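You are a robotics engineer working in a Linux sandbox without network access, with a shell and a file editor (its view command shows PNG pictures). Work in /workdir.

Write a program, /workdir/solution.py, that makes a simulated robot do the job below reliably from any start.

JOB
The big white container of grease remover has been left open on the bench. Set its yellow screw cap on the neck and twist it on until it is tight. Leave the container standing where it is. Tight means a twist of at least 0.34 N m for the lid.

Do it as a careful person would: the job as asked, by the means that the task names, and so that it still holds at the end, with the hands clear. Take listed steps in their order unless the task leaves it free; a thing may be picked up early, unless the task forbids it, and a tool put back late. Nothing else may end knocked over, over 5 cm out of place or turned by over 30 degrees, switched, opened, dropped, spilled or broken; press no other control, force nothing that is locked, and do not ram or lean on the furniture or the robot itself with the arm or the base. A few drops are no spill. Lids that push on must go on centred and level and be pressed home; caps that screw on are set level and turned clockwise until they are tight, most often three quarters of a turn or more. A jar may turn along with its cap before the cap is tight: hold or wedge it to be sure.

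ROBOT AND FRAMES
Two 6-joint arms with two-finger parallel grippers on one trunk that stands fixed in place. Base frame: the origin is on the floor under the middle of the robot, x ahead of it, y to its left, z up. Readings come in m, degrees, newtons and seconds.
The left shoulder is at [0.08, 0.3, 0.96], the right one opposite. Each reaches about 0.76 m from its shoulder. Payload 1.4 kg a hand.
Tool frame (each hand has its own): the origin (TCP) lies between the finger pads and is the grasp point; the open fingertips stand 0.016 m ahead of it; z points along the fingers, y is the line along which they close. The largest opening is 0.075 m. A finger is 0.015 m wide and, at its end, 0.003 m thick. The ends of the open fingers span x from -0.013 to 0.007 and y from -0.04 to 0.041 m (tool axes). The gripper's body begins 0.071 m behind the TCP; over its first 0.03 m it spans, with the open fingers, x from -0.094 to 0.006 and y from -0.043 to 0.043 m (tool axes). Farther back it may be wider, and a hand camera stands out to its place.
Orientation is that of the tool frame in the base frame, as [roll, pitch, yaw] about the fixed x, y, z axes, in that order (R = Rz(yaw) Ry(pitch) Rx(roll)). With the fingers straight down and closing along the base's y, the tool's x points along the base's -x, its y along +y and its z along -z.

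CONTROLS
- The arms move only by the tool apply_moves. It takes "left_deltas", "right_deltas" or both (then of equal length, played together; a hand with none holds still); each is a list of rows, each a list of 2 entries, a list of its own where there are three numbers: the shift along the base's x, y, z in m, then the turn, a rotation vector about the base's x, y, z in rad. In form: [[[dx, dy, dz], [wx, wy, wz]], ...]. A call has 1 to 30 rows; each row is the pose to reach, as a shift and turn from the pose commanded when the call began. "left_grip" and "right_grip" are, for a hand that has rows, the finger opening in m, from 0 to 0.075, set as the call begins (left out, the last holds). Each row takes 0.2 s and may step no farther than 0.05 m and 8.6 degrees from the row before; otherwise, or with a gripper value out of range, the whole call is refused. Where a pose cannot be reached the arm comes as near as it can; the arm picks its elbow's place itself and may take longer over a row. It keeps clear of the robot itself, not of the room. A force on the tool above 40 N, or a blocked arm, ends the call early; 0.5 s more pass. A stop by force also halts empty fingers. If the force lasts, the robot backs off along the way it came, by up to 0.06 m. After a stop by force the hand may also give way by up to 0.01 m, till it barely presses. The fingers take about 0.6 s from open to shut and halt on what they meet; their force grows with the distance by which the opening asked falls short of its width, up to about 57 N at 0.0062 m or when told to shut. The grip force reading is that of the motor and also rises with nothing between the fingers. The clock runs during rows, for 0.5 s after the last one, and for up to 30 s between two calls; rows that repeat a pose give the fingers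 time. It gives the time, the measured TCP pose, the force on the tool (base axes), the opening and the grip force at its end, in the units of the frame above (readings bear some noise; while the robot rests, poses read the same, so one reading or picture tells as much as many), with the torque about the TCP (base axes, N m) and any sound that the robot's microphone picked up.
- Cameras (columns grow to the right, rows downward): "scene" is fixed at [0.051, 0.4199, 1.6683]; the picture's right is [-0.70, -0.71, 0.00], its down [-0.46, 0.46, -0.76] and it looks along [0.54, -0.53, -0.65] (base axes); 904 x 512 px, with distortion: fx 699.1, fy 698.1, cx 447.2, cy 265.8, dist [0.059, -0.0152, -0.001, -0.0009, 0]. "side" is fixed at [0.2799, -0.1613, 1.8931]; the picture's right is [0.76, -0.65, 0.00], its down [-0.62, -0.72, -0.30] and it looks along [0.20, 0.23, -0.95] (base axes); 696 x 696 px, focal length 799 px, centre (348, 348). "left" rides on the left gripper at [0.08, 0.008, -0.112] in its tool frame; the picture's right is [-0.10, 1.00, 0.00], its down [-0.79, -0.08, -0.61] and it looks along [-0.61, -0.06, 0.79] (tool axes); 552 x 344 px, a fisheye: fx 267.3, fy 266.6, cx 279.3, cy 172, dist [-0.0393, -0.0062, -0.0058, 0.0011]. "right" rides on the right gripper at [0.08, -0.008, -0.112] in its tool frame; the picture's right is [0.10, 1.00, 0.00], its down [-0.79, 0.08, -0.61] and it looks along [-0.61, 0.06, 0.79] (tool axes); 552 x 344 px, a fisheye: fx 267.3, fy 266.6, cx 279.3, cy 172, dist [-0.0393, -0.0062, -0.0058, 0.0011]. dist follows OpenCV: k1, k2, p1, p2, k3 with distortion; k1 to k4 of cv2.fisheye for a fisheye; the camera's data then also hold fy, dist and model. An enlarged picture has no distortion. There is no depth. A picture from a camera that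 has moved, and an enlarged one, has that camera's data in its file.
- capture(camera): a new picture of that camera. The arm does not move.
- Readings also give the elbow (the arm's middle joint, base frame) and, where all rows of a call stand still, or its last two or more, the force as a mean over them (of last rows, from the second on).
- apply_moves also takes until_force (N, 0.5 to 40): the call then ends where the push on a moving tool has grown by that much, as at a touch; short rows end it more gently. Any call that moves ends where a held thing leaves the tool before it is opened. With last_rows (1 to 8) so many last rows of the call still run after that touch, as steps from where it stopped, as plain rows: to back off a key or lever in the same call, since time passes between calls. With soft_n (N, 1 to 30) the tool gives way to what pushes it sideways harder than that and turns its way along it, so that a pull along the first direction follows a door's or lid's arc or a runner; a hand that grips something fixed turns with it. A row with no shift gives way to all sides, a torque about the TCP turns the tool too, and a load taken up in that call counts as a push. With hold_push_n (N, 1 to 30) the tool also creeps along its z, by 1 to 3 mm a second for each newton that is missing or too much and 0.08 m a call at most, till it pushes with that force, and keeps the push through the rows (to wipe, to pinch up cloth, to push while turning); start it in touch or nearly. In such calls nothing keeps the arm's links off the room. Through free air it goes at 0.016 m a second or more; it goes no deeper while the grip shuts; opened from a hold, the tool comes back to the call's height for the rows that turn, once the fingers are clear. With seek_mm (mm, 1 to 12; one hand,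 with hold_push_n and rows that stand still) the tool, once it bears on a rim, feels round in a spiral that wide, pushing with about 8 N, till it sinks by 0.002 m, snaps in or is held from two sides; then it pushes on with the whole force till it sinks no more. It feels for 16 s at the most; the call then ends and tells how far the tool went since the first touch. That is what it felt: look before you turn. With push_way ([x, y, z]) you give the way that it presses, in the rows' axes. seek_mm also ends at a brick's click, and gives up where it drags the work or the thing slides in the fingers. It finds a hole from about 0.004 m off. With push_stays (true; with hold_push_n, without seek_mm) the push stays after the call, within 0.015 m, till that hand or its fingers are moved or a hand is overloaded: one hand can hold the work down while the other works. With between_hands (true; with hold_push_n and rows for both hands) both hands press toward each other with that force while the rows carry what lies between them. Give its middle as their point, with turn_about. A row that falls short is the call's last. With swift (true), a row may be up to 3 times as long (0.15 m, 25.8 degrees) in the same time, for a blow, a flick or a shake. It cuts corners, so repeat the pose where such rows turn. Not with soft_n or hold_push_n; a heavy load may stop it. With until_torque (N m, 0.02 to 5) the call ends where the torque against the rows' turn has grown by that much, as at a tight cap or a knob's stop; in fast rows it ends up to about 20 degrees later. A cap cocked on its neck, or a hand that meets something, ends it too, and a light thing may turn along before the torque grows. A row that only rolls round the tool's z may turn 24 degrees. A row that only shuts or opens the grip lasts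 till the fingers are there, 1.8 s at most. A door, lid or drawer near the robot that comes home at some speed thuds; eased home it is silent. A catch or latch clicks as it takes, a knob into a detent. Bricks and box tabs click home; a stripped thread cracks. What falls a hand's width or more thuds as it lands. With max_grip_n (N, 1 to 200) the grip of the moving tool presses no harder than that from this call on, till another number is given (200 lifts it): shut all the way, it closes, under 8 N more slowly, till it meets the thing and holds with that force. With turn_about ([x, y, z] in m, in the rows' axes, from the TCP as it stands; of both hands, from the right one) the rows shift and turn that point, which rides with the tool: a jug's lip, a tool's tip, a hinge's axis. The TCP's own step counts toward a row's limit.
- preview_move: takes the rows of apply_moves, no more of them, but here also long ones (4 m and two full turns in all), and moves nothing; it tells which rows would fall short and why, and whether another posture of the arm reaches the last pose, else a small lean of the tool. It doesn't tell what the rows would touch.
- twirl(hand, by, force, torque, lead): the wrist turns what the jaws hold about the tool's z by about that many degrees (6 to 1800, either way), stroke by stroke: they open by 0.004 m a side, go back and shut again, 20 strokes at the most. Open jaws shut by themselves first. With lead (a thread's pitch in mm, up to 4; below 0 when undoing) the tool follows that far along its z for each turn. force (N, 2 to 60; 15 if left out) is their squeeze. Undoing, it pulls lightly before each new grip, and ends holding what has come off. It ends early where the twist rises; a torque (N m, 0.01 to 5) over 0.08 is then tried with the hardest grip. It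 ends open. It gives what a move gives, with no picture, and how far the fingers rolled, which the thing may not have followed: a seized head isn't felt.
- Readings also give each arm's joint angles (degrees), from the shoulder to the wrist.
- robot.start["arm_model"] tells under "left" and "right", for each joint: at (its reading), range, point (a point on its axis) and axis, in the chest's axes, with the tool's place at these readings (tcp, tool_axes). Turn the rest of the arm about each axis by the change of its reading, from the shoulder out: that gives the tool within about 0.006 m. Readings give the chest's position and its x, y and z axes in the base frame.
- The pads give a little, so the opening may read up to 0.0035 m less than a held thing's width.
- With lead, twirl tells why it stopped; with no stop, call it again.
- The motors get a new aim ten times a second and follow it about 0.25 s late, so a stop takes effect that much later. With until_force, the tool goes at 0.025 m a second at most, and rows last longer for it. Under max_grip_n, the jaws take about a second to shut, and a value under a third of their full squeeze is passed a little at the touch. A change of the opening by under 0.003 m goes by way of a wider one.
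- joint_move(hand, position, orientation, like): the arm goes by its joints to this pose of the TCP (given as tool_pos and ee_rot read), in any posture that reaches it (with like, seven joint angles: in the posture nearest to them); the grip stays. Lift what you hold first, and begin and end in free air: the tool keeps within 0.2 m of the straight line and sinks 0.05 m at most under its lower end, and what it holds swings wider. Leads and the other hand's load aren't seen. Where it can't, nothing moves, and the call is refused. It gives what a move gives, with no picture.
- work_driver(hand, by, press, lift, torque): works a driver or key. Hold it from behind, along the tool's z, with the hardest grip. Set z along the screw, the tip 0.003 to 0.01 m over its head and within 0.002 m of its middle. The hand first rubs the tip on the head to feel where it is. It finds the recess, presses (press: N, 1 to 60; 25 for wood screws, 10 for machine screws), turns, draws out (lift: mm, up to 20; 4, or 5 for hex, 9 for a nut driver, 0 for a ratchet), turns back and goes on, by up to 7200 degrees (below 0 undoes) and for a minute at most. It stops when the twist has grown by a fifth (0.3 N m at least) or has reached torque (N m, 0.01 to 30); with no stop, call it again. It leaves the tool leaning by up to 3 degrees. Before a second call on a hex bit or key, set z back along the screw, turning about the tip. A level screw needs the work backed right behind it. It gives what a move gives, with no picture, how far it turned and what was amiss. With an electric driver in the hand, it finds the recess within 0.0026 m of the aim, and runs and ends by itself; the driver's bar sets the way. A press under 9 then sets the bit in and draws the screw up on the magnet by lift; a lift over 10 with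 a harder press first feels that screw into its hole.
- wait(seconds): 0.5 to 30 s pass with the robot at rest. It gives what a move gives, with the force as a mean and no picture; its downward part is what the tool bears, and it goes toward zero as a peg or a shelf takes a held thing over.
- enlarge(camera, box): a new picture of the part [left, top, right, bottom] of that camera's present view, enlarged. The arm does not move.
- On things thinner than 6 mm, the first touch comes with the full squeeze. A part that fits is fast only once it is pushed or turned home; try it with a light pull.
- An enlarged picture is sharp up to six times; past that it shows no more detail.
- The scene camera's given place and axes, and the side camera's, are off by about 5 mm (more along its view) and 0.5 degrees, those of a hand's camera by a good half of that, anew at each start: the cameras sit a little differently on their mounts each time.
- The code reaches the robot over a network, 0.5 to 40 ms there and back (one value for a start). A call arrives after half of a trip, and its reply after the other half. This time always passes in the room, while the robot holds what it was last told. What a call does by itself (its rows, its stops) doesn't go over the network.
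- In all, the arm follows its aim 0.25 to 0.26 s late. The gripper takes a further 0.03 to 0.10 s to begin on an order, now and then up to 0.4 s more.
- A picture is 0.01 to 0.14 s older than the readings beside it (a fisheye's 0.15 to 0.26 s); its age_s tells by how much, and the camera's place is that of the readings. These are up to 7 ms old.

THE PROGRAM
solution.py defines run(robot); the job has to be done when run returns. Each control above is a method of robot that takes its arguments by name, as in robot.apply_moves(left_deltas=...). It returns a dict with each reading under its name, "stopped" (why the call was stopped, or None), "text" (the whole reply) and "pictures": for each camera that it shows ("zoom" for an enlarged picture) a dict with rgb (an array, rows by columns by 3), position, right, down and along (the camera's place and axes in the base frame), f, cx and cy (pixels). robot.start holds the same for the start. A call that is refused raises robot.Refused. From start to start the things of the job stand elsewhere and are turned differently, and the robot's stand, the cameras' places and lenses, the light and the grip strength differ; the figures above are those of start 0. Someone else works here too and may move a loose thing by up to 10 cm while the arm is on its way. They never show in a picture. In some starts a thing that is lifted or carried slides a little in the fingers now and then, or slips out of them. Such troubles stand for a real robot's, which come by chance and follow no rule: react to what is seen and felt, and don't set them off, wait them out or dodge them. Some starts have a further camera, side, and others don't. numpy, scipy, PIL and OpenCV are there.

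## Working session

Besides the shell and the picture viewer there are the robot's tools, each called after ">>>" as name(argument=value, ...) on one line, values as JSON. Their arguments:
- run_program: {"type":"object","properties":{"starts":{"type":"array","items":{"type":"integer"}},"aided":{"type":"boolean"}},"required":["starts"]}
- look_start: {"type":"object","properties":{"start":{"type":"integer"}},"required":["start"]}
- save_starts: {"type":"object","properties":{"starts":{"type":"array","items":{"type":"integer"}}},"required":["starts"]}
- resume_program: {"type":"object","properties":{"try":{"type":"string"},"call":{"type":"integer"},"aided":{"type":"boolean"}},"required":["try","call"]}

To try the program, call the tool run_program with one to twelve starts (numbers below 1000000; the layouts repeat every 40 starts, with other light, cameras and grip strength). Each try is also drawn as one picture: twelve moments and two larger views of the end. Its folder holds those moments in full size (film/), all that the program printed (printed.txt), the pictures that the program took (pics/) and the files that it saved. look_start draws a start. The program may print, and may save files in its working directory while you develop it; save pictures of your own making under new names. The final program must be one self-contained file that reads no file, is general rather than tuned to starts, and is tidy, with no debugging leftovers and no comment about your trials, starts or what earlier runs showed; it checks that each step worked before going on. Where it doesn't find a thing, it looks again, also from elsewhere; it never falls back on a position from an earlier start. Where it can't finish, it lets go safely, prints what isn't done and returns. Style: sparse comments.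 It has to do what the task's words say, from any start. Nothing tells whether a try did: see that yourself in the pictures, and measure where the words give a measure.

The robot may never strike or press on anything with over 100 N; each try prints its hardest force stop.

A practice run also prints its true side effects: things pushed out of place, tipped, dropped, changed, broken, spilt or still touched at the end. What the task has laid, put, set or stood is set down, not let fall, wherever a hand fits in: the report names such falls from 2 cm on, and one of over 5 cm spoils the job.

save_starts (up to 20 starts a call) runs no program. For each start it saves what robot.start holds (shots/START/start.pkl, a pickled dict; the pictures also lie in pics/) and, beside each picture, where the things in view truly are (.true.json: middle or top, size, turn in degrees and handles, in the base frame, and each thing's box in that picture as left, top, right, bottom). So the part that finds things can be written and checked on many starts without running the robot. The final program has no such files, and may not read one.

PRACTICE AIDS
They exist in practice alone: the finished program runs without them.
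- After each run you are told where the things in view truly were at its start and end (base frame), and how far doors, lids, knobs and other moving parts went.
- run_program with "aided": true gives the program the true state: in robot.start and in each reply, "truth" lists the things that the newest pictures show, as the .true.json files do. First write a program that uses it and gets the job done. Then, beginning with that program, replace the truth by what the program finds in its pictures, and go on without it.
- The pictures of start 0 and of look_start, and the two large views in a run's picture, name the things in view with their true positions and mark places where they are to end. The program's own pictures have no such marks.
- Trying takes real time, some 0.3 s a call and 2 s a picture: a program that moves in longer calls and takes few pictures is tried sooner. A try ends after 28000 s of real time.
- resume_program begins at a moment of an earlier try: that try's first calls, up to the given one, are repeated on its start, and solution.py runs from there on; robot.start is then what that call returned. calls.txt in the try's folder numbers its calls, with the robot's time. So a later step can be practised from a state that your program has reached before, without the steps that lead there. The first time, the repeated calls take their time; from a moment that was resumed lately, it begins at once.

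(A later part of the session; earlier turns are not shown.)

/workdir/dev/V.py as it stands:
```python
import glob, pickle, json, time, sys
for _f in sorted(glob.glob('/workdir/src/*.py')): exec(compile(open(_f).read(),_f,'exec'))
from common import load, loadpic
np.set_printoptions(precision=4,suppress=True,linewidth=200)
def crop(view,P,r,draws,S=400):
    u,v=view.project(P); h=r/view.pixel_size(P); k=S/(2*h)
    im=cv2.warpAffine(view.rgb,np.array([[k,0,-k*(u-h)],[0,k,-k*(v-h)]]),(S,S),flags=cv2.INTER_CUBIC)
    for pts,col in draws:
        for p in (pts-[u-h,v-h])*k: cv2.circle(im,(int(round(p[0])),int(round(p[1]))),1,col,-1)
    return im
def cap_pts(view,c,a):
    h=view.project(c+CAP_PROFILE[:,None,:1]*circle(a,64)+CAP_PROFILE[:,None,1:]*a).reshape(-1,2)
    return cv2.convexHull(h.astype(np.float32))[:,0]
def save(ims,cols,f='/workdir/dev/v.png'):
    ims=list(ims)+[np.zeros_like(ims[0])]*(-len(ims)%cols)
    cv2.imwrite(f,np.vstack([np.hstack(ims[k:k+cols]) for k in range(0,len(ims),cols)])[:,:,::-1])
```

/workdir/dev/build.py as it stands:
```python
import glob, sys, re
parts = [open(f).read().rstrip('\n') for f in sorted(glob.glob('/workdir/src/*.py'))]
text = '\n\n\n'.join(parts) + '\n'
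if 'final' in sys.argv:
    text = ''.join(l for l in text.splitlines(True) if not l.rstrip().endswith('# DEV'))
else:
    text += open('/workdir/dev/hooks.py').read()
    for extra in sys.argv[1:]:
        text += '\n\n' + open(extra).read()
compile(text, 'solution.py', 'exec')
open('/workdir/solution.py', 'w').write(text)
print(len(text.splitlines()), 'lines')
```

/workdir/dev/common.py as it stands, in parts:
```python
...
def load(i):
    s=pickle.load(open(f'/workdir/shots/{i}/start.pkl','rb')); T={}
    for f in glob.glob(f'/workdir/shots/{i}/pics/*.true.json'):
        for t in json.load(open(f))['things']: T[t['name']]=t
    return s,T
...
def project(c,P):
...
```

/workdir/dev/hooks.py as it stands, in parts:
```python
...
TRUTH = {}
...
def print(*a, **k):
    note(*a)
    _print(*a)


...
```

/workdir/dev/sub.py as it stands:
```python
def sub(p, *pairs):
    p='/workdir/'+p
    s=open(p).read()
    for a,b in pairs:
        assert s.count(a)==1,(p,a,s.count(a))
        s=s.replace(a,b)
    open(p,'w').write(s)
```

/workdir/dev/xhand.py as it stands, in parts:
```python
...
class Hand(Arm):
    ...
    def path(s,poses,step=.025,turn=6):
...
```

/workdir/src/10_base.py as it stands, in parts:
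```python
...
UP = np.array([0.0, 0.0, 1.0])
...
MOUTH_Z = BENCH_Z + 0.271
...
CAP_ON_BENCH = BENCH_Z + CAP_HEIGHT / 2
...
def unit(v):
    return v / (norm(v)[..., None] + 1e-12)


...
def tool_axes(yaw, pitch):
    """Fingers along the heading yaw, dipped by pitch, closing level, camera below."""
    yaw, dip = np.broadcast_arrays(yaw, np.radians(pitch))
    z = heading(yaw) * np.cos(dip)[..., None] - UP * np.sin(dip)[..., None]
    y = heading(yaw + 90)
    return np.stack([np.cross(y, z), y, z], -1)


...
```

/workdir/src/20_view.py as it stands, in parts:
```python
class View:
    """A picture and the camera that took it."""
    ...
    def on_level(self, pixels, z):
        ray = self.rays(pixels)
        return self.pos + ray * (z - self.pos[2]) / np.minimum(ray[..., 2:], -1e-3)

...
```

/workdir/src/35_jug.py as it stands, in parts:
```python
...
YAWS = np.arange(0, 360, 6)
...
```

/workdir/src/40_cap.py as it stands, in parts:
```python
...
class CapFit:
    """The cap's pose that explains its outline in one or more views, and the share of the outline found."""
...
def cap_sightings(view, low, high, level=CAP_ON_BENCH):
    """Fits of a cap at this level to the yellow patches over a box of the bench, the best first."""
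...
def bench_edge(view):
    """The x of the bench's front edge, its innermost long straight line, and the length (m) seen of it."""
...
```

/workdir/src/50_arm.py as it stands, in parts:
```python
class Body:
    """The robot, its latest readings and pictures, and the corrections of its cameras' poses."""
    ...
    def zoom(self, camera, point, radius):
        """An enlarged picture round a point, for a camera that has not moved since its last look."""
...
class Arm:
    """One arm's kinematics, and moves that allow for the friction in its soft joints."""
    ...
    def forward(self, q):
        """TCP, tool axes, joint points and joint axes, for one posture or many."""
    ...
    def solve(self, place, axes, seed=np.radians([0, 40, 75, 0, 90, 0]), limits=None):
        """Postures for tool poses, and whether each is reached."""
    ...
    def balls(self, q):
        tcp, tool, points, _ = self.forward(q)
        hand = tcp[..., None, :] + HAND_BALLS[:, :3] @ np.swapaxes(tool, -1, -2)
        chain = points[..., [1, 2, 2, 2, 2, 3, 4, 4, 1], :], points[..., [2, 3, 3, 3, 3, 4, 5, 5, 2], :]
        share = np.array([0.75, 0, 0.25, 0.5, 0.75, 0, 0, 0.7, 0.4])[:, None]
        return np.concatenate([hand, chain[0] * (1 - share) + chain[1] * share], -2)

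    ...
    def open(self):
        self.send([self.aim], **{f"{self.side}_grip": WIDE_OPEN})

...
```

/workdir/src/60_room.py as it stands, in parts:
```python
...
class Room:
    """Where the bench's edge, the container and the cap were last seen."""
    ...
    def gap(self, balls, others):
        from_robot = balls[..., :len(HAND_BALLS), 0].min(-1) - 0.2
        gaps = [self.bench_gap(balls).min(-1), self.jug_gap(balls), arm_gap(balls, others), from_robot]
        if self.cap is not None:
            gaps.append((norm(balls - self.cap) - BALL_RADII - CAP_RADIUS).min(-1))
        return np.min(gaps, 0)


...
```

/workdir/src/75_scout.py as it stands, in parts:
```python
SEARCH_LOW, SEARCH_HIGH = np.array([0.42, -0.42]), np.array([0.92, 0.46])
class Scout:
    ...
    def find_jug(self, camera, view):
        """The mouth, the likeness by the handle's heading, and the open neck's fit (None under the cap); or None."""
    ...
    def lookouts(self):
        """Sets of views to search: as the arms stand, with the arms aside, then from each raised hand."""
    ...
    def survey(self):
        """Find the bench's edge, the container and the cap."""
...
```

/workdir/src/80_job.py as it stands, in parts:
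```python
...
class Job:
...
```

View /workdir/runs/037_start3/film.png

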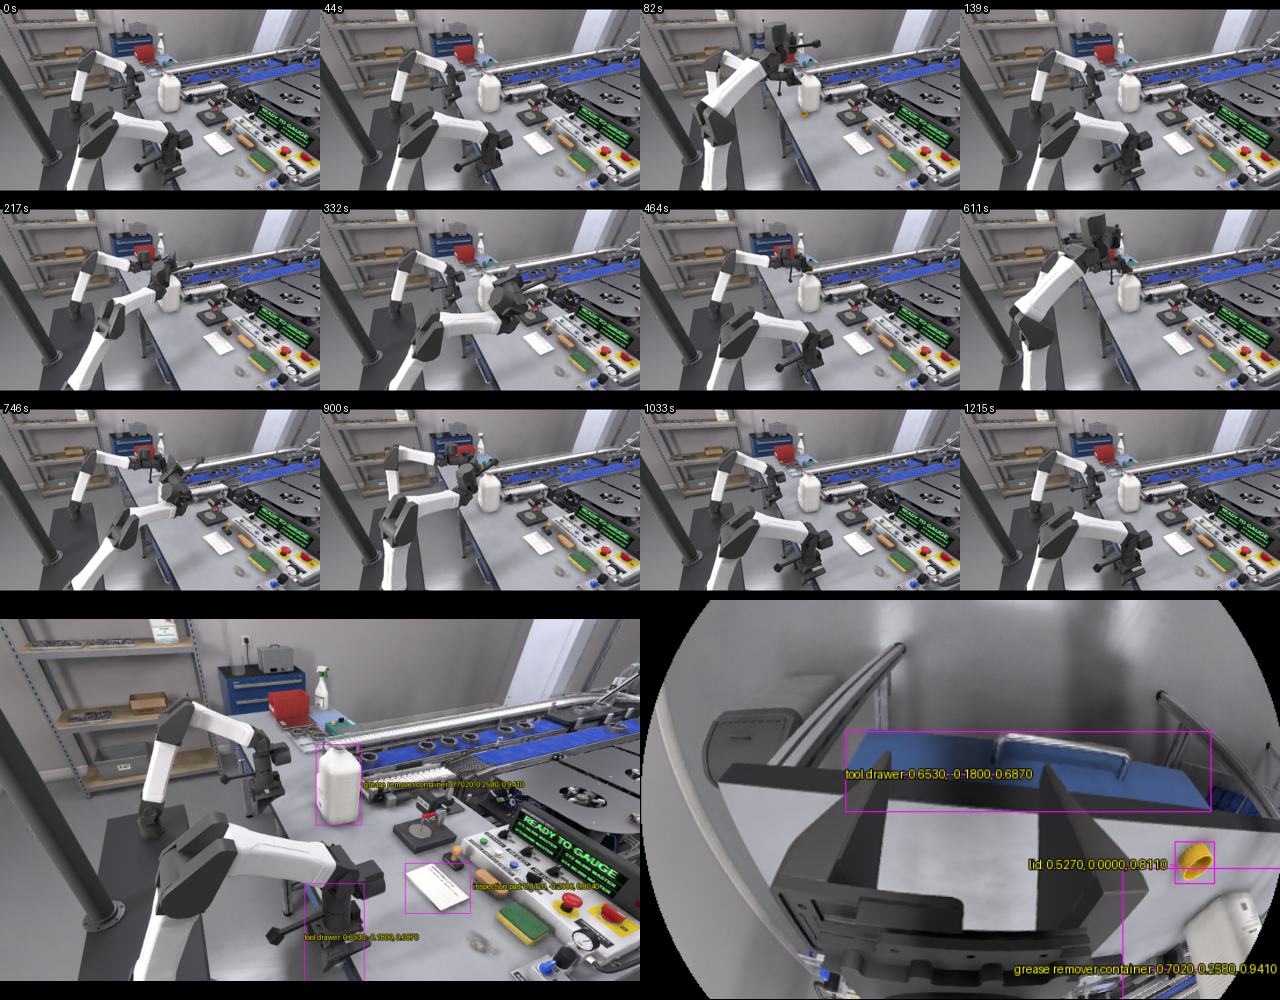

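```bash
cd /workdir && ls dev shots | head -120; cat dev/t27.py; python - <<'E'
import pickle, numpy as np, glob
s=pickle.load(open(sorted(glob.glob('shots/*/start.pkl'))[0],'rb'))
m=s['arm_model']['left']
for k in m: print(k, m[k])
E
```

```text
dev:
40_cap_old.py
40_cap_v2.py
V.py
build.py
capfit0.py
common.py
e1.py
e10.py
e2.py
e3.py
e4.py
e5.py
e6.py
e7.py
e8.py
e9.py
f_fault.py
f_noside.py
hooks.py
kin.py
m14.py
m_a.png
m_b.png
m_side.png
mont.py
obs0.py
pics.py
plan1.py
ramp.py
show.sh
src_old_1
sub.py
summ.py
t1.py
t10.py
t11.py
t12.py
t13.py
t14.py
t15.py
t16.py
t17.py
t18.py
t19.py
t2.py
t20.py
t21.py
t22.py
t23.py
t24.py
t25.py
t26.py
t27.py
t28.py
t3.py
t4.py
t5.py
t6.py
t7.py
t8.py
t9.py
v.png
v1.png
v2.png
x1.py
x2.py
x3.py
x4.py
x5.py
x6.py
x7.py
xarm.py
xhand.py
xlib.py

shots:
0
1
10
11
11164
12
13
13205
14
15
15246
16
17
18
19
2
20
21
22
23
24
25
26
27
28
29
3
30
31
317287
32
33
34
35
36
37
38
39
4
419328
5
5041
521369
from V import *
from multiprocessing import Pool
log=lambda *a:None
class R: pass
Body.dev=lambda *a:None
def one(k):
    i=k%40; rng=np.random.default_rng(k)
    s,T=load(i); r=R(); r.start=s; b=Body(r); A={k:Arm(b,k) for k in ('left','right')}; t=time.time()
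    room=Room(); d=T.get('tool drawer'); room.edge=d['handles'][0][0]+.023 if d else .58; j=T['grease remover container']
    while 1:
        room.mouth=np.r_[j['centre'][:2],MOUTH_Z]; room.yaw=j['yaw']; room.cap=np.array(T['lid']['centre'])
        mv=heading(rng.uniform(0,360))*rng.uniform(.04,.1)
        if sys.argv[1]=='cap': room.cap+=mv
        else: room.mouth+=mv
        if room.cap[0]>room.edge+.035 and room.mouth[0]>room.edge+.05 and room.jug_gap(room.cap[None,None]+.01*UP,CAP_RADIUS)[0]>.015: break
    o=f'{k} {i:2d} edge {room.edge:.2f} cap{room.cap[:2].round(3)} jug{room.mouth[:2].round(3)} gap {room.jug_gap(room.cap[None,None]+.01*UP,CAP_RADIUS)[0]:.3f}'
    try:
        a,ph,y=side_grip_plan(room,list(A.values()),.085)
        w,tp,f,l=turning_plan(room,a,.003)
        if f-l<12: raise Setback('noturn')
        if y is None:
            aa,tilt,y0,spot,y1=staging_plan(room,A.values(),a,ph); oo=A['left' if aa.side=='right' else 'right']
            free_route(room,aa,aa.reach(*viewing_pose(room.cap,y0,tilt,FAR)),oo.balls(oo.rest))
            level_route(room,aa,grip_pose(room.cap,y0,tilt,up=.03),grip_pose(spot,y1,tilt,up=.03),oo.balls(oo.rest))
            room.cap=spot+[.003,-.003,0]; a,ph,y=side_grip_plan(room,list(A.values()),.055)
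            if y is None: raise Setback('restage')
        other=A['left' if a.side=='right' else 'right']
        path=level_route(room,a,grip_pose(room.cap,y,ph,up=.11),standoff_pose(room.mouth,a.facing(room.mouth),ph),other.balls(other.rest))
        stroke = a.solve(*grip_pose(room.mouth, a.facing(room.mouth) + np.array([-30, 0, 30]), ph))[0]
        busy=a.balls(np.vstack([path[::3],stroke,a.solve(*viewing_pose(room.cap,y,ph,FAR))[0]]))
        W=watching_postures(room,other,a.facing(room.mouth),busy,[s['pictures'][c]['position'] for c in ('scene',)]); 
        free_route(room,other,W[0],a.balls(a.rest))
        free_route(room,a,a.reach(*viewing_pose(room.cap,y,ph,FAR)),other.balls(W[0]))
    except (Setback,IndexError,TypeError) as e: return o+' '+str(e)
if __name__=='__main__':
    R_=Pool(2).map(one,range(int(sys.argv[2]))); print(sum(map(bool,R_)),'of',len(R_)); print('\n'.join(filter(None,R_)))
at [-0.12, 26.74, 0.0, 93.18, 60.02, 89.61, -0.35]
range [[-148.0, 173.0], [-88.0, 118.0], [0.0, 0.0], [2.0, 175.0], [-88.0, 88.0], [2.0, 178.0], [-118.0, 118.0]]
point [[0.06, 0.3, -0.0409], [0.08, 0.3, 0.0], [0.08, 0.3, 0.0], [0.1988, 0.3003, 0.2358], [0.441, 0.3008, 0.1656], [0.4806, 0.3009, 0.0916], [0.4412, 0.3006, 0.0563]]
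axis [[0.0, 0.0, -1.0], [-0.0021, 1.0, 0.0], [0.0, 0.0, 0.0], [-0.0021, 1.0, 0.0], [-0.0021, 1.0, 0.0], [1.0, 0.0021, 0.001], [-0.001, 0.0067, 1.0]]
slides [False, False, False, False, False, False, False]
tcp [0.3973, 0.2999, -0.0748]
tool_axes [[-1.0, 0.004, -0.0011], [0.004, 1.0, -0.0067], [0.001, -0.0067, -1.0]]
```

```bash
cd /workdir && cat dev/V.py && cat > dev/t29.py <<'E'
from V import *
log=lambda *a:None
class R: pass
Body.dev=lambda *a:None
s,T=load(6); r=R(); r.start=s; b=Body(r); A={k:Arm(b,k) for k in ('left','right')}
for y, yaw in ((0.2, -22), (0.1, 8), (0.33, -40)):
    for arm, side in zip(A.values(), (1, -1)):
        q,ok=arm.solve(np.array([0.41, side * y, 1.16]), tool_axes(side * yaw, 58))
        print(y,yaw,arm.side,ok,np.degrees(q).round(0))
E
cd dev && python t29.py; cd ..; tail -30 runs/037_start6/log.txt | cut -c1-170; ls runs/037_start6/pics | tail -20
```

```text
import glob, pickle, json, time, sys
for _f in sorted(glob.glob('/workdir/src/*.py')): exec(compile(open(_f).read(),_f,'exec'))
from common import load, loadpic
np.set_printoptions(precision=4,suppress=True,linewidth=200)
def crop(view,P,r,draws,S=400):
    u,v=view.project(P); h=r/view.pixel_size(P); k=S/(2*h)
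    im=cv2.warpAffine(view.rgb,np.array([[k,0,-k*(u-h)],[0,k,-k*(v-h)]]),(S,S),flags=cv2.INTER_CUBIC)
    for pts,col in draws:
        for p in (pts-[u-h,v-h])*k: cv2.circle(im,(int(round(p[0])),int(round(p[1]))),1,col,-1)
    return im
def cap_pts(view,c,a):
    h=view.project(c+CAP_PROFILE[:,None,:1]*circle(a,64)+CAP_PROFILE[:,None,1:]*a).reshape(-1,2)
    return cv2.convexHull(h.astype(np.float32))[:,0]
def save(ims,cols,f='/workdir/dev/v.png'):
    ims=list(ims)+[np.zeros_like(ims[0])]*(-len(ims)%cols)
    cv2.imwrite(f,np.vstack([np.hstack(ims[k:k+cols]) for k in range(0,len(ims),cols)])[:,:,::-1])
0.2 -22 left False [15. 16. 45. 85. 86. -6.]
0.2 -22 right False [15. 16. 45. 85. 86. -6.]
0.1 8 left False [ 35.  37.  32.  85. 111.  38.]
0.1 8 right False [ 35.  37.  32.  85. 111.  38.]
0.33 -40 left False [-11.  26.  32.  85.  66. -47.]
0.33 -40 right False [-11.  26.  32.  85.  66. -47.]
  > neck scene [0.6409 0.128  1.0711] [0.0003 0.     1.    ] 0.93
t263 l n17 [0.3689 0.1534 0.9473] [-25.3  80.2  -0.7] F[-2  2 -2] Mz-0.01 w74.8 lid rel[-47 -57 57] y-71.0 t0 jug[0.64 0.129] y-160.0 t0  
t267 r n17 [ 0.3728 -0.1543  0.9398] [25.3 80.1 -0.3] F[5 1 0] Mz0.02 w75.1 lid rel[-47 -57 57] y-71.0 t0 jug[0.64 0.129] y-160.0 t0  
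  > jug side 0.51 [0.64  0.13  1.071] 198 False
  > neck side [0.6409 0.1279 1.0711] [0.0001 0.0003 1.    ] 1.0
  > jug scene 0.51 [0.6425 0.1275 1.071 ] 204 False
  > neck scene [0.6408 0.128  1.0711] [0.0002 0.     1.    ] 0.93
t275 l n12 [0.3957 0.3004 0.8907] [-0.4 90.4 -0.1] F[3 0 1] Mz-0.07 w74.8 lid rel[-47 -57 57] y-71.0 t0 jug[0.64 0.129] y-160.0 t0  
t277 r n11 [ 0.3985 -0.2992  0.8856] [ 0.7 89.7 -0.9] F[-2  0  0] Mz-0.06 w75.1 lid rel[-47 -57 57] y-71.0 t0 jug[0.64 0.129] y-160.0 t0  
Setback: a pose is out of the left arm's reach.
  > jug side 0.51 [0.64  0.13  1.071] 204 False
  > neck side [0.6409 0.1279 1.0711] [0.0001 0.0003 1.    ] 1.0
  > jug scene 0.41 [0.6425 0.1275 1.071 ] 198 False
  > neck scene [0.6409 0.128  1.0711] [0.0003 0.     1.    ] 0.93
t285 l n13 [0.3542 0.469  0.9429] [30.2 81.  -0.2] F[4 1 0] Mz-0.02 w74.8 lid rel[-47 -57 57] y-71.0 t0 jug[0.64 0.129] y-160.0 t0  
t288 r n13 [ 0.3572 -0.4709  0.9378] [-29.4  80.9  -0.7] F[-1  2 -2] Mz-0.03 w75.1 lid rel[-47 -57 57] y-71.0 t0 jug[0.64 0.129] y-160.0 t0  
  > jug side 0.51 [0.64  0.13  1.071] 204 False
  > neck side [0.6409 0.1279 1.071 ] [0.0001 0.0003 1.    ] 1.0
  > jug scene 0.52 [0.6425 0.1275 1.071 ] 204 False
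  > neck scene [0.6409 0.128  1.0711] [0.0002 0.     1.    ] 0.93
t296 l n17 [0.3701 0.1545 0.9489] [-25.7  80.3  -0.4] F[-7  4 -4] Mz0.02 w74.8 lid rel[-47 -57 57] y-71.0 t0 jug[0.64 0.129] y-160.0 t0  
t300 r n17 [ 0.3737 -0.1526  0.9435] [25.7 79.3 -0. ] F[1 0 0] Mz0.02 w75.1 lid rel[-47 -57 57] y-71.0 t0 jug[0.64 0.129] y-160.0 t0  
  > jug side 0.51 [0.64  0.13  1.071] 204 False
  > neck side [0.6409 0.1279 1.071 ] [0.0001 0.0003 1.    ] 1.0
  > jug scene 0.5 [0.6425 0.1275 1.071 ] 204 False
  > neck scene [0.6409 0.128  1.071 ] [0.0002 0.     1.    ] 0.93
t308 l n12 [0.397  0.2997 0.8893] [ 0.1 89.9 -0.1] F[-4  1  0] Mz-0.02 w74.8 lid rel[-47 -57 57] y-71.0 t0 jug[0.64 0.129] y-160.0 t0  
t311 r n11 [ 0.3972 -0.3015  0.8853] [ 0.5 89.9 -0.9] F[-5  1  0] Mz0.05 w75.1 lid rel[-47 -57 57] y-71.0 t0 jug[0.64 0.129] y-160.0 t0  
Setback: a pose is out of the left arm's reach.
Not done: the cap is not screwed on.
211_zoom.json
211_zoom.png
212_zoom.json
212_zoom.png
215_side.json
215_side.png
216_scene.json
216_scene.png
218_zoom.json
218_zoom.png
219_zoom.json
219_zoom.png
222_side.json
222_side.png
223_scene.json
223_scene.png
225_zoom.json
225_zoom.png
226_zoom.json
226_zoom.png
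```

```bash
cd /workdir && cat > dev/t30.py <<'E'
from V import *
log=lambda *a:None
class R: pass
Body.dev=lambda *a:None
s,T=load(6); r=R(); r.start=s; b=Body(r); A={k:Arm(b,k) for k in ('left','right')}
arm=A['right']; v=View(s['pictures']['right'],True)
cv2.imwrite('v.png',v.rgb[:,:,::-1])
print(np.degrees(arm.rest).round(0))
for pitch in (60,65,70,75,80,85):
  for x in (0.34,0.38,0.42):
    zs=np.arange(0.9,1.3,0.01)
    q,ok=arm.solve(np.column_stack([np.full(len(zs),x),np.full(len(zs),-0.3),zs]),tool_axes(0.,pitch))
    if ok.any():
        k=np.flatnonzero(ok)[-1]; p,R_=arm.forward(q[k])[:2]
        print(pitch,x,zs[k].round(2),np.degrees(q[k]).round(0),(p+R_@arm.lens).round(2))
E
cd dev && python t30.py
```

```text
[ 0. 27. 93. 60. 91. -0.]
60 0.34 1.15 [ 0. -4. 69. 85. 90.  0.] [ 0.21 -0.31  1.21]
60 0.38 1.15 [ 0.  4. 61. 85. 90.  0.] [ 0.25 -0.31  1.21]
60 0.42 1.14 [ 0. 12. 54. 83. 90.  0.] [ 0.29 -0.31  1.2 ]
65 0.34 1.12 [ 0. -3. 75. 83. 90.  0.] [ 0.22 -0.31  1.19]
65 0.38 1.12 [ 0.  5. 66. 83. 90.  0.] [ 0.26 -0.31  1.19]
65 0.42 1.11 [ 0. 14. 59. 82. 90.  0.] [ 0.3  -0.31  1.18]
70 0.34 1.1 [ 0. -1. 77. 84. 90.  0.] [ 0.23 -0.31  1.18]
70 0.38 1.1 [ 0.  8. 67. 85. 90.  0.] [ 0.27 -0.31  1.18]
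70 0.42 1.09 [ 0. 17. 59. 84. 90.  0.] [ 0.31 -0.31  1.17]
75 0.34 1.08 [ 0.  2. 79. 85. 90.  0.] [ 0.23 -0.31  1.17]
75 0.38 1.07 [ 0. 10. 72. 83. 90.  0.] [ 0.27 -0.31  1.16]
75 0.42 1.06 [ 0. 19. 63. 83. 90.  0.] [ 0.31 -0.31  1.15]
80 0.34 1.06 [ 0.  5. 80. 85. 90.  0.] [ 0.24 -0.31  1.16]
80 0.38 1.05 [ 0. 14. 72. 84. 90.  0.] [ 0.28 -0.31  1.15]
80 0.42 1.04 [ 0. 23. 62. 85. 90.  0.] [ 0.32 -0.31  1.14]
85 0.34 1.03 [ 0.  8. 84. 83. 90.  0.] [ 0.25 -0.31  1.13]
85 0.38 1.02 [ 0. 17. 76. 83. 90.  0.] [ 0.29 -0.31  1.12]
85 0.42 1.01 [ 0. 26. 64. 84. 90.  0.] [ 0.33 -0.31  1.11]
```

View /workdir/dev/v.png

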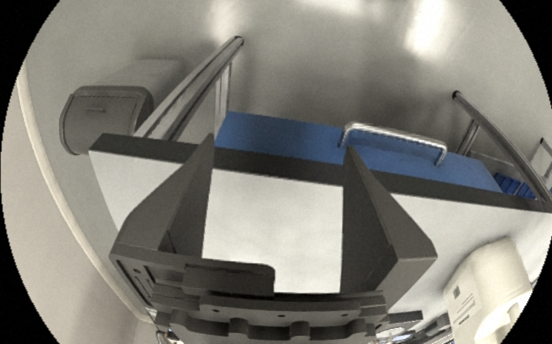

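```bash
cd /workdir && cat > dev/t29.py <<'E'
from V import *
log=lambda *a:None
class R: pass
Body.dev=lambda *a:None
s,T=load(6); r=R(); r.start=s; b=Body(r); A={k:Arm(b,k) for k in ('left','right')}
arm=A['left']
for y, yaw in ((0.3,-15),(0.25,-20),(0.2, -22), (0.12, -15), (0.1, 0),(0.1,-30),(0.36, -25), (0.33, -40)):
  for x in (0.36,0.4):
    zs=np.arange(0.9,1.3,0.01)
    q,ok=arm.solve(np.column_stack([np.full(len(zs),x),np.full(len(zs),y),zs]),tool_axes(yaw,58))
    if ok.any():
        k=np.flatnonzero(ok)[-1]; p,R_=arm.forward(q[k])[:2]
        room=Room(); room.edge=.48
        print(y,yaw,x,zs[k].round(2),np.degrees(q[k]).round(0),(p+R_@arm.lens).round(2), room.gap(arm.balls(q[k:k+1]),A['right'].balls(A['right'].rest)).round(3))
E
cd dev && python t29.py
```

```text
0.3 -15 0.36 1.15 [ -3.  -1.  67.  83.  81. -15.] [0.24 0.34 1.2 ] [0.03]
0.3 -15 0.4 1.15 [ -3.   8.  58.  84.  81. -15.] [0.28 0.34 1.2 ] [0.07]
0.25 -20 0.36 1.15 [  7.  -1.  67.  82.  83. -11.] [0.24 0.3  1.2 ] [0.034]
0.25 -20 0.4 1.15 [  6.   8.  57.  83.  83. -12.] [0.28 0.3  1.2 ] [0.074]
0.2 -22 0.36 1.16 [18.  3. 60. 85. 88. -4.] [0.24 0.26 1.21] [0.035]
0.2 -22 0.4 1.15 [15. 10. 55. 83. 87. -6.] [0.28 0.26 1.2 ] [0.073]
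0.12 -15 0.36 1.15 [ 34.  10.  55.  84. 100.  16.] [0.24 0.16 1.2 ] [0.03]
0.12 -15 0.4 1.14 [30. 17. 48. 83. 98. 13.] [0.28 0.16 1.19] [0.057]
0.1 0 0.36 1.13 [ 39.  13.  56.  85. 109.  34.] [0.23 0.11 1.18] [0.025]
0.1 0 0.4 1.12 [ 35.  20.  50.  83. 108.  30.] [0.27 0.11 1.17] [0.047]
0.1 -30 0.36 1.15 [34. 12. 53. 83. 92.  4.] [0.25 0.17 1.2 ] [0.043]
0.1 -30 0.4 1.14 [31. 19. 45. 83. 90.  0.] [0.29 0.17 1.19] [0.055]
0.36 -25 0.36 1.13 [-18.   1.  70.  85.  69. -38.] [0.25 0.42 1.18] [0.038]
0.36 -25 0.4 1.13 [-16.  10.  60.  85.  70. -36.] [0.29 0.42 1.18] [0.06]
0.33 -40 0.36 1.11 [-14.   0.  75.  84.  65. -49.] [0.27 0.42 1.16] [0.057]
0.33 -40 0.4 1.11 [-12.   9.  66.  84.  65. -47.] [0.31 0.42 1.16] [0.045]
```

```bash
cd /workdir && cat dev/sub.py dev/f_noside.py dev/common.py && python - <<'E'
import sys
sys.path.insert(0,'dev'); from sub import sub
sub('src/75_scout.py',("for y, yaw in ((0.2, -22), (0.1, 8), (0.33, -40)):","for y, yaw in ((0.25, -20), (0.12, -10), (0.36, -25)):"),
 ("np.array([0.41, side * y, 1.16])","np.array([0.4, side * y, 1.11])"))
E
cat > dev/f_look.py <<'E'
def run(robot):
    job = Job(robot); scout = job.scout
    scout.survey()
    L = np.array(TRUTH["lid"]["centre"]); J = np.r_[TRUTH["grease"]["centre"][:2], MOUTH_Z]
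    for k, views in enumerate(scout.lookouts()):
        for camera, view in views.items():
            if not view.on_hand: continue
            fits = cap_sightings(view, SEARCH_LOW, SEARCH_HIGH)
            msg = f"{camera} {k} n{len(fits)} edge {np.round(bench_edge(view), 3)} vs {job.room.edge:.3f}"
            if fits:
                f = fits[0]
                msg += f" share {f.share:.2f} level {((view.on_level(view.project(f.centre), CAP_ON_BENCH) - L) * 1e3).round()} fit {((f.centre - L) * 1e3).round()}"
                z = job.body.zoom(camera, f.centre, 0.04)
                if z:
                    g = CapFit([z], f.centre, UP, 0.02, 4.0)
                    d = g.centre - view.pos
                    P = view.pos + unit(d * [1, 1, 0]) * np.sqrt(d @ d - (view.pos[2] - CAP_ON_BENCH)**2)
                    msg += f" zoom {g.share:.2f} {((g.centre - L) * 1e3).round()} range {((P - L) * 1e3).round()[:2]}"
            jug = scout.find_jug(camera, view)
            msg += f" jug {((jug[0] - J) * 1e3).round()} yaw {YAWS[jug[1].argmax()]} vs {TRUTH['grease']['yaw'] % 360}" if jug else " nojug"
            print(msg)
E
python dev/build.py dev/f_look.py
```

```text
def sub(p, *pairs):
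    p='/workdir/'+p
    s=open(p).read()
    for a,b in pairs:
        assert s.count(a)==1,(p,a,s.count(a))
        s=s.replace(a,b)
    open(p,'w').write(s)
_init = Body.__init__
def _noside(self, robot):
    _init(self, robot)
    self.fixed.remove("side")
Body.__init__ = _noside
import pickle, json, glob, numpy as np, cv2
def load(i):
    s=pickle.load(open(f'/workdir/shots/{i}/start.pkl','rb')); T={}
    for f in glob.glob(f'/workdir/shots/{i}/pics/*.true.json'):
        for t in json.load(open(f))['things']: T[t['name']]=t
    return s,T
def loadpic(f):
    c={k:(np.array(v) if isinstance(v,list) else v) for k,v in json.load(open(f[:-4]+'.json')).items()}
    c['rgb']=cv2.imread(f)[:,:,::-1].copy(); return c
def project(c,P):
    d=np.asarray(P,float)-c['position']; x,y,z=d@c['right'],d@c['down'],d@c['along']
    k=c.get('dist')
    if c.get('model')=='fisheye':
        r=np.hypot(x,y)+1e-12; t=np.arctan2(r,z); s=t*(1+k[0]*t**2+k[1]*t**4+k[2]*t**6+k[3]*t**8)/r; x,y=x*s,y*s
    else:
        x,y=x/z,y/z
        if k is not None:
            r=x*x+y*y; s=1+k[0]*r+k[1]*r*r+k[4]*r**3
            x,y=x*s+2*k[2]*x*y+k[3]*(r+2*x*x),y*s+k[2]*(r+2*y*y)+2*k[3]*x*y
    return np.stack([c['cx']+c['f']*x,c['cy']+c.get('fy',c['f'])*y],-1)
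def ortho(c,z,x0,x1,y0,y1,res):
    X,Y=np.meshgrid(np.arange(x1,x0,-res),np.arange(y1,y0,-res),indexing='ij')
    uv=project(c,np.stack([X,Y,np.full_like(X,z)],-1)).astype(np.float32)
    return cv2.remap(c['rgb'],uv[...,0],uv[...,1],cv2.INTER_LINEAR)
1751 lines
```

>>> run_program(starts=[0,1,4,7,12,18], aided=true)

```text
start 0: the program crashed; ended at 5 s after 4 calls; force stops 0; side effects: none; picture: runs/038_start0/film.png
truly, at the start (base frame, m): grease remover container middle [0.601, 0.112, 0.941], turned 92.0 degrees; lid middle [0.58, -0.046, 0.811], turned -90.0 degrees; tool drawer middle [0.653, -0.18, 0.687], slid to 0.0 (shut 0.0, open 0.36); inspection pad middle [0.812, -0.2, 0.804], turned -87.0 degrees
truly, at the end (base frame, m): grease remover container middle [0.601, 0.112, 0.941], turned 92.0 degrees; lid middle [0.58, -0.046, 0.811], turned -90.0 degrees; tool drawer middle [0.653, -0.18, 0.687], slid to 0.0 (shut 0.0, open 0.36); inspection pad middle [0.812, -0.2, 0.804], turned -87.0 degrees
truly, parts that move: tool drawer slides from 0 (shut) to 360 (open) mm: 0 at the start, 0 to 0 on the way, 0 at the end
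Traceback (most recent call last):
  File "solution.py", line 1734, in run
    L = np.array(TRUTH["lid"]["centre"]); J = np.r_[TRUTH["grease"]["centre"][:2], MOUTH_Z]
                 ~~~~~^^^^^^^
KeyError: 'lid'

start 1: the program crashed; ended at 4 s after 4 calls; force stops 0; side effects: none; picture: runs/038_start1/film.png
truly, at the start (base frame, m): grease remover container middle [0.672, 0.284, 0.941], turned 116.0 degrees; lid middle [0.63, 0.13, 0.811], turned -90.0 degrees; tool drawer middle [0.703, -0.08, 0.687], slid to 0.0 (shut 0.0, open 0.36)
truly, at the end (base frame, m): grease remover container middle [0.672, 0.284, 0.941], turned 116.0 degrees; lid middle [0.63, 0.13, 0.811], turned -90.0 degrees; tool drawer middle [0.703, -0.08, 0.687], slid to 0.0 (shut 0.0, open 0.36)
truly, parts that move: tool drawer slides from 0 (shut) to 360 (open) mm: 0 at the start, 0 to 0 on the way, 0 at the end
Traceback (most recent call last):
  File "solution.py", line 1734, in run
    L = np.array(TRUTH["lid"]["centre"]); J = np.r_[TRUTH["grease"]["centre"][:2], MOUTH_Z]
                 ~~~~~^^^^^^^
KeyError: 'lid'

start 4: the program crashed; ended at 4 s after 4 calls; force stops 0; side effects: none; picture: runs/038_start4/film.png
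truly, at the start (base frame, m): grease remover container middle [0.744, 0.12, 0.941], turned 173.0 degrees; lid middle [0.667, -0.09, 0.811], turned -90.0 degrees; tool drawer middle [0.703, -0.13, 0.687], slid to 0.0 (shut 0.0, open 0.36)
truly, at the end (base frame, m): grease remover container middle [0.744, 0.12, 0.941], turned 173.0 degrees; lid middle [0.667, -0.09, 0.811], turned -90.0 degrees; tool drawer middle [0.703, -0.13, 0.687], slid to 0.0 (shut 0.0, open 0.36)
truly, parts that move: tool drawer slides from 0 (shut) to 360 (open) mm: 0 at the start, 0 to 0 on the way, 0 at the end
Traceback (most recent call last):
  File "solution.py", line 1734, in run
    L = np.array(TRUTH["lid"]["centre"]); J = np.r_[TRUTH["grease"]["centre"][:2], MOUTH_Z]
                 ~~~~~^^^^^^^
KeyError: 'lid'

start 7: the program crashed; ended at 6 s after 4 calls; force stops 0; side effects: none; picture: runs/038_start7/film.png
truly, at the start (base frame, m): grease remover container middle [0.641, -0.022, 0.941], turned 16.0 degrees; lid middle [0.58, -0.18, 0.811], turned -90.0 degrees; tool drawer middle [0.653, -0.18, 0.687], slid to 0.0 (shut 0.0, open 0.36); inspection pad middle [0.812, -0.2, 0.804], turned -87.0 degrees
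truly, at the end (base frame, m): grease remover container middle [0.641, -0.022, 0.941], turned 16.0 degrees; lid middle [0.58, -0.18, 0.811], turned -90.0 degrees; tool drawer middle [0.653, -0.18, 0.687], slid to 0.0 (shut 0.0, open 0.36); inspection pad middle [0.812, -0.2, 0.804], turned -87.0 degrees
truly, parts that move: tool drawer slides from 0 (shut) to 360 (open) mm: 0 at the start, 0 to 0 on the way, 0 at the end
Traceback (most recent call last):
  File "solution.py", line 1734, in run
    L = np.array(TRUTH["lid"]["centre"]); J = np.r_[TRUTH["grease"]["centre"][:2], MOUTH_Z]
                 ~~~~~^^^^^^^
KeyError: 'lid'

start 12: the program crashed; ended at 5 s after 4 calls; force stops 0; side effects: none; picture: runs/038_start12/film.png
truly, at the start (base frame, m): grease remover container middle [0.656, -0.075, 0.941], turned -169.0 degrees; lid middle [0.68, -0.283, 0.811], turned -90.0 degrees; tool drawer middle [0.753, -0.13, 0.687], slid to 0.0 (shut 0.0, open 0.36)
truly, at the end (base frame, m): grease remover container middle [0.656, -0.075, 0.941], turned -169.0 degrees; lid middle [0.68, -0.283, 0.811], turned -90.0 degrees; tool drawer middle [0.753, -0.13, 0.687], slid to 0.0 (shut 0.0, open 0.36)
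truly, parts that move: tool drawer slides from 0 (shut) to 360 (open) mm: 0 at the start, 0 to 0 on the way, 0 at the end
Traceback (most recent call last):
  File "solution.py", line 1734, in run
    L = np.array(TRUTH["lid"]["centre"]); J = np.r_[TRUTH["grease"]["centre"][:2], MOUTH_Z]
                 ~~~~~^^^^^^^
KeyError: 'lid'

start 18: the program crashed; ended at 5 s after 4 calls; force stops 0; side effects: none; picture: runs/038_start18/film.png
truly, at the start (base frame, m): grease remover container middle [0.751, 0.104, 0.941], turned -103.0 degrees; lid middle [0.665, -0.09, 0.811], turned -90.0 degrees; tool drawer middle [0.703, -0.13, 0.687], slid to 0.0 (shut 0.0, open 0.36)
truly, at the end (base frame, m): grease remover container middle [0.751, 0.104, 0.941], turned -103.0 degrees; lid middle [0.665, -0.09, 0.811], turned -90.0 degrees; tool drawer middle [0.703, -0.13, 0.687], slid to 0.0 (shut 0.0, open 0.36)
truly, parts that move: tool drawer slides from 0 (shut) to 360 (open) mm: 0 at the start, 0 to 0 on the way, 0 at the end
Traceback (most recent call last):
  File "solution.py", line 1734, in run
    L = np.array(TRUTH["lid"]["centre"]); J = np.r_[TRUTH["grease"]["centre"][:2], MOUTH_Z]
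                 ~~~~~^^^^^^^
KeyError: 'lid'
```

```bash
cd /workdir && sed -i 's/    job = Job(robot); scout = job.scout/    _take(robot.start); job = Job(robot); scout = job.scout/' dev/f_look.py && python dev/build.py dev/f_look.py
```

```text
1751 lines
```

>>> run_program(starts=[0,1,4,7,12,18], aided=true)

```text
start 0: the program ran to its end; ended at 108 s after 51 calls; force stops 0; side effects: none; picture: runs/039_start0/film.png
truly, at the start (base frame, m): grease remover container middle [0.601, 0.112, 0.941], turned 92.0 degrees; lid middle [0.58, -0.046, 0.811], turned -90.0 degrees; tool drawer middle [0.653, -0.18, 0.687], slid to 0.0 (shut 0.0, open 0.36); inspection pad middle [0.812, -0.2, 0.804], turned -87.0 degrees
truly, at the end (base frame, m): grease remover container middle [0.601, 0.112, 0.941], turned 92.0 degrees; lid middle [0.58, -0.046, 0.811], turned -90.0 degrees; tool drawer middle [0.653, -0.18, 0.687], slid to 0.0 (shut 0.0, open 0.36); inspection pad middle [0.812, -0.2, 0.804], turned -87.0 degrees
truly, parts that move: tool drawer slides from 0 (shut) to 360 (open) mm: 0 at the start, 0 to 0 on the way, 0 at the end
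left 3 n2 edge [0.466 0.584] vs 0.472 share 1.05 level [-17. -10.   0.] fit [ -9. -20. -10.] zoom 0.97 [-12. -13.  -3.] range [-10. -15.] nojug
right 4 n1 edge [0.478 0.6  ] vs 0.472 share 1.07 level [ 0. -8.  0.] fit [ 6. -3. -7.] zoom 1.00 [ 6. -2. -6.] range [10.  1.] jug [ -79. -401.  -27.] yaw 78 vs 92.0
left 5 n2 edge [0.468 0.424] vs 0.472 share 1.14 level [-17.  -2.   0.] fit [ -6. -10. -13.] zoom 1.03 [-8. -7. -9.] range [ -0. -12.] jug [-169.  209.   -8.] yaw 84 vs 92.0
right 6 n1 edge [0.488 0.448] vs 0.472 share 1.17 level [11. -4.  0.] fit [11. -3. -1.] zoom 1.07 [10. -3.  2.] range [ 9. -4.] jug [ -85. -296.  -23.] yaw 312 vs 92.0
left 7 n1 edge [0.472 0.704] vs 0.472 share 0.93 level [-12. -17.   0.] fit [ -3. -33. -11.] zoom 0.74 [ -7. -17.   1.] range [ -7. -16.] nojug
right 8 n2 edge [0.47  0.712] vs 0.472 share 1.09 level [ -9. -21.   0.] fit [  3.  -6. -15.] zoom 1.00 [  2.  -6. -12.] range [8. 1.] nojug

start 1: the program ran to its end; ended at 107 s after 52 calls; force stops 0; side effects: none; picture: runs/039_start1/film.png
truly, at the start (base frame, m): grease remover container middle [0.672, 0.284, 0.941], turned 116.0 degrees; lid middle [0.63, 0.13, 0.811], turned -90.0 degrees; tool drawer middle [0.703, -0.08, 0.687], slid to 0.0 (shut 0.0, open 0.36)
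truly, at the end (base frame, m): grease remover container middle [0.672, 0.284, 0.941], turned 116.0 degrees; lid middle [0.63, 0.13, 0.811], turned -90.0 degrees; tool drawer middle [0.703, -0.08, 0.687], slid to 0.0 (shut 0.0, open 0.36)
truly, parts that move: tool drawer slides from 0 (shut) to 360 (open) mm: 0 at the start, 0 to 0 on the way, 0 at the end
left 3 n1 edge [0.496 0.647] vs 0.532 share 1.10 level [-29.   8.   0.] fit [ -9.  -2. -22.] zoom 1.04 [ -9.  -1. -20.] range [ 7. -9.] nojug
right 4 n1 edge [0.514 0.66 ] vs 0.532 share 1.07 level [-21. -11.   0.] fit [ -5.   9. -17.] zoom 1.00 [ -9.   6. -12.] range [-4. 12.] jug [-228. -482.    2.] yaw 324 vs 116.0
left 5 n2 edge [0.508 0.768] vs 0.532 share 1.16 level [-13.   9.   0.] fit [ -3.   9. -10.] zoom 1.29 [ -2.  10. -10.] range [7. 9.] jug [-186. -232.  -21.] yaw 102 vs 116.0
right 6 n1 edge [0.516 0.577] vs 0.532 share 1.10 level [-20. -13.   0.] fit [ -4.  -1. -17.] zoom 1.00 [ -6.  -2. -13.] range [2. 5.] jug [-210. -360.  -12.] yaw 144 vs 116.0
left 7 n1 edge [0.492 0.748] vs 0.532 share 1.06 level [-35.  11.   0.] fit [-10. -12. -29.] zoom 1.08 [-14.  -6. -21.] range [ -1. -18.] nojug
right 8 n1 edge [0.518 0.772] vs 0.532 share 1.06 level [-16.  -9.   0.] fit [ -4.  10. -13.] zoom 0.99 [-6.  8. -9.] range [-4. 13.] nojug

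start 4: the program ran to its end; ended at 108 s after 51 calls; force stops 0; side effects: none; picture: runs/039_start4/film.png
truly, at the start (base frame, m): grease remover container middle [0.744, 0.12, 0.941], turned 173.0 degrees; lid middle [0.667, -0.09, 0.811], turned -90.0 degrees; tool drawer middle [0.703, -0.13, 0.687], slid to 0.0 (shut 0.0, open 0.36)
truly, at the end (base frame, m): grease remover container middle [0.744, 0.12, 0.941], turned 173.0 degrees; lid middle [0.667, -0.09, 0.811], turned -90.0 degrees; tool drawer middle [0.703, -0.13, 0.687], slid to 0.0 (shut 0.0, open 0.36)
truly, parts that move: tool drawer slides from 0 (shut) to 360 (open) mm: 0 at the start, 0 to 0 on the way, 0 at the end
left 3 n1 edge [0.506 0.66 ] vs 0.528 share 1.07 level [-34.  21.   0.] fit [-11.  -3. -23.] zoom 1.10 [ -8.  -5. -23.] range [  3. -16.] jug [-249.  195.  -35.] yaw 312 vs 173.0
right 4 n1 edge [0.53  0.788] vs 0.528 share 1.10 level [12. -2.  0.] fit [12. -2. -0.] zoom 0.97 [10. -1.  2.] range [ 8. -2.] jug [-269. -317.   -7.] yaw 348 vs 173.0
left 5 n1 edge [0.512 0.606] vs 0.528 share 1.07 level [-26.  19.   0.] fit [ -1.   4. -24.] zoom 1.01 [ -4.   7. -19.] range [ 8. -0.] jug [-245.  -83.  -25.] yaw 120 vs 173.0
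right 6 n1 edge [0.544 0.8  ] vs 0.528 share 1.18 level [31.  3.  0.] fit [16.  0. 13.] zoom 1.03 [15.  2. 14.] range [4. 0.] nojug
left 7 n1 edge [0.508 0.764] vs 0.528 share 1.06 level [-32.  21.   0.] fit [-16.  -1. -16.] zoom 1.12 [ -8.  -8. -20.] range [ -1. -17.] nojug
right 8 n1 edge [0.512 0.8  ] vs 0.528 share 1.07 level [ -9. -18.   0.] fit [  8.  -3. -16.] zoom 0.99 [  3.  -6. -11.] range [ 9. -1.] jug [-291. -420.    1.] yaw 336 vs 173.0

start 7: the program ran to its end; ended at 108 s after 51 calls; force stops 0; side effects: none; picture: runs/039_start7/film.png
truly, at the start (base frame, m): grease remover container middle [0.641, -0.022, 0.941], turned 16.0 degrees; lid middle [0.58, -0.18, 0.811], turned -90.0 degrees; tool drawer middle [0.653, -0.18, 0.687], slid to 0.0 (shut 0.0, open 0.36); inspection pad middle [0.812, -0.2, 0.804], turned -87.0 degrees
truly, at the end (base frame, m): grease remover container middle [0.641, -0.022, 0.941], turned 16.0 degrees; lid middle [0.58, -0.18, 0.811], turned -90.0 degrees; tool drawer middle [0.653, -0.18, 0.687], slid to 0.0 (shut 0.0, open 0.36); inspection pad middle [0.812, -0.2, 0.804], turned -87.0 degrees
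truly, parts that move: tool drawer slides from 0 (shut) to 360 (open) mm: 0 at the start, 0 to 0 on the way, 0 at the end
left 3 n1 edge [0.498 0.628] vs 0.480 share 1.12 level [ 22. -22.   0.] fit [ 15. -12.   8.] zoom 1.00 [15. -9. 10.] range [12. -3.] nojug
right 4 n1 edge [0.502 0.632] vs 0.480 share 1.08 level [32. 15.  0.] fit [17.  8. 16.] zoom 1.03 [18.  9. 17.] range [1. 3.] nojug
left 5 n1 edge [0.498 0.512] vs 0.480 share 1.04 level [ 27. -31.   0.] fit [ 16. -19.  11.] zoom 0.99 [ 14. -14.  17.] range [ 6. -5.] jug [-191.  374.  -18.] yaw 204 vs 16.0
right 6 n1 edge [0.498 0.496] vs 0.480 share 1.10 level [22. 17.  0.] fit [15. 17.  8.] zoom 1.14 [13. 19. 11.] range [ 1. 19.] nojug
left 7 n1 edge [0.492 0.736] vs 0.480 share 1.00 level [11.  8.  0.] fit [12.  6. -1.] zoom 1.00 [16.  3. -2.] range [16.  2.] nojug
right 8 n1 edge [0.5   0.748] vs 0.480 share 1.09 level [31.  5.  0.] fit [19. -5. 13.] zoom 1.00 [19. -4. 15.] range [  8. -12.] jug [-117.  199.  -57.] yaw 54 vs 16.0

start 12: the program ran to its end; ended at 108 s after 50 calls; force stops 0; side effects: none; picture: runs/039_start12/film.png
truly, at the start (base frame, m): grease remover container middle [0.656, -0.075, 0.941], turned -169.0 degrees; lid middle [0.68, -0.283, 0.811], turned -90.0 degrees; tool drawer middle [0.753, -0.13, 0.687], slid to 0.0 (shut 0.0, open 0.36)
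truly, at the end (base frame, m): grease remover container middle [0.656, -0.075, 0.941], turned -169.0 degrees; lid middle [0.68, -0.283, 0.811], turned -90.0 degrees; tool drawer middle [0.753, -0.13, 0.687], slid to 0.0 (shut 0.0, open 0.36)
truly, parts that move: tool drawer slides from 0 (shut) to 360 (open) mm: 0 at the start, 0 to 0 on the way, 0 at the end
left 3 n0 edge [0.586 0.661] vs 0.580 nojug
right 4 n1 edge [0.548 0.705] vs 0.580 share 1.13 level [13. 20.  0.] fit [15. 21. -2.] zoom 1.20 [14. 22.  1.] range [13. 21.] nojug
left 5 n1 edge [0.58  0.697] vs 0.580 share 0.77 level [ 39. -15.   0.] fit [21.  4. 15.] zoom 0.95 [21.  4. 16.] range [14. 11.] jug [-167.  201.  -15.] yaw 42 vs 191.0
right 6 n1 edge [0.56  0.715] vs 0.580 share 0.92 level [24. 15.  0.] fit [23. 15.  1.] zoom 0.99 [24. 16.  2.] range [22. 17.] jug [-77. -42.   6.] yaw 102 vs 191.0
left 7 n0 edge [0.596 0.669] vs 0.580 jug [-193.  412.    7.] yaw 222 vs 191.0
right 8 n1 edge [0.538 0.697] vs 0.580 share 1.16 level [ 3. 18.  0.] fit [ 6. 19. -3.] zoom 1.03 [ 6. 20. -2.] range [ 8. 21.] jug [ -17. -220.   -6.] yaw 276 vs 191.0

start 18: the program ran to its end; ended at 109 s after 55 calls; force stops 0; side effects: none; picture: runs/039_start18/film.png
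truly, at the start (base frame, m): grease remover container middle [0.751, 0.104, 0.941], turned -103.0 degrees; lid middle [0.665, -0.09, 0.811], turned -90.0 degrees; tool drawer middle [0.703, -0.13, 0.687], slid to 0.0 (shut 0.0, open 0.36)
truly, at the end (base frame, m): grease remover container middle [0.751, 0.104, 0.941], turned -103.0 degrees; lid middle [0.665, -0.09, 0.811], turned -90.0 degrees; tool drawer middle [0.703, -0.13, 0.687], slid to 0.0 (shut 0.0, open 0.36)
truly, parts that move: tool drawer slides from 0 (shut) to 360 (open) mm: 0 at the start, 0 to 0 on the way, 0 at the end
left 3 n1 edge [0.574 0.8  ] vs 0.528 share 1.06 level [ 73. -53.   0.] fit [ 38. -19.  28.] zoom 0.99 [25. -4. 41.] range [ 7. 13.] jug [ 166. -215.  -34.] yaw 234 vs 257.0
right 4 n2 edge [0.536 0.668] vs 0.528 share 1.14 level [-4. -6.  0.] fit [ 10.   2. -13.] zoom 0.99 [ 7.  1. -9.] range [13.  4.] jug [-287. -369.    2.] yaw 132 vs 257.0
left 5 n1 edge [0.568 0.8  ] vs 0.528 share 0.95 level [ 75. -58.   0.] fit [ 32. -30.  33.] zoom 1.00 [ 19. -20.  46.] range [-8. -3.] jug [ 132. -154.  -29.] yaw 102 vs 257.0
right 6 n2 edge [0.532 0.573] vs 0.528 share 1.17 level [-8. -7.  0.] fit [  6.  -5. -13.] zoom 1.07 [  4.  -4. -11.] range [14. -3.] nojug
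left 7 n1 edge [0.562 0.8  ] vs 0.528 share 1.08 level [ 48. -13.   0.] fit [32.  7. 13.] zoom 1.00 [26. 17. 21.] range [19. 26.] jug [68. 29. 14.] yaw 168 vs 257.0
right 8 n1 edge [0.544 0.776] vs 0.528 share 1.06 level [ 4. -8.  0.] fit [ 15.   2. -10.] zoom 1.00 [12.  1. -6.] range [15.  3.] jug [-305. -423.   10.] yaw 264 vs 257.0
```

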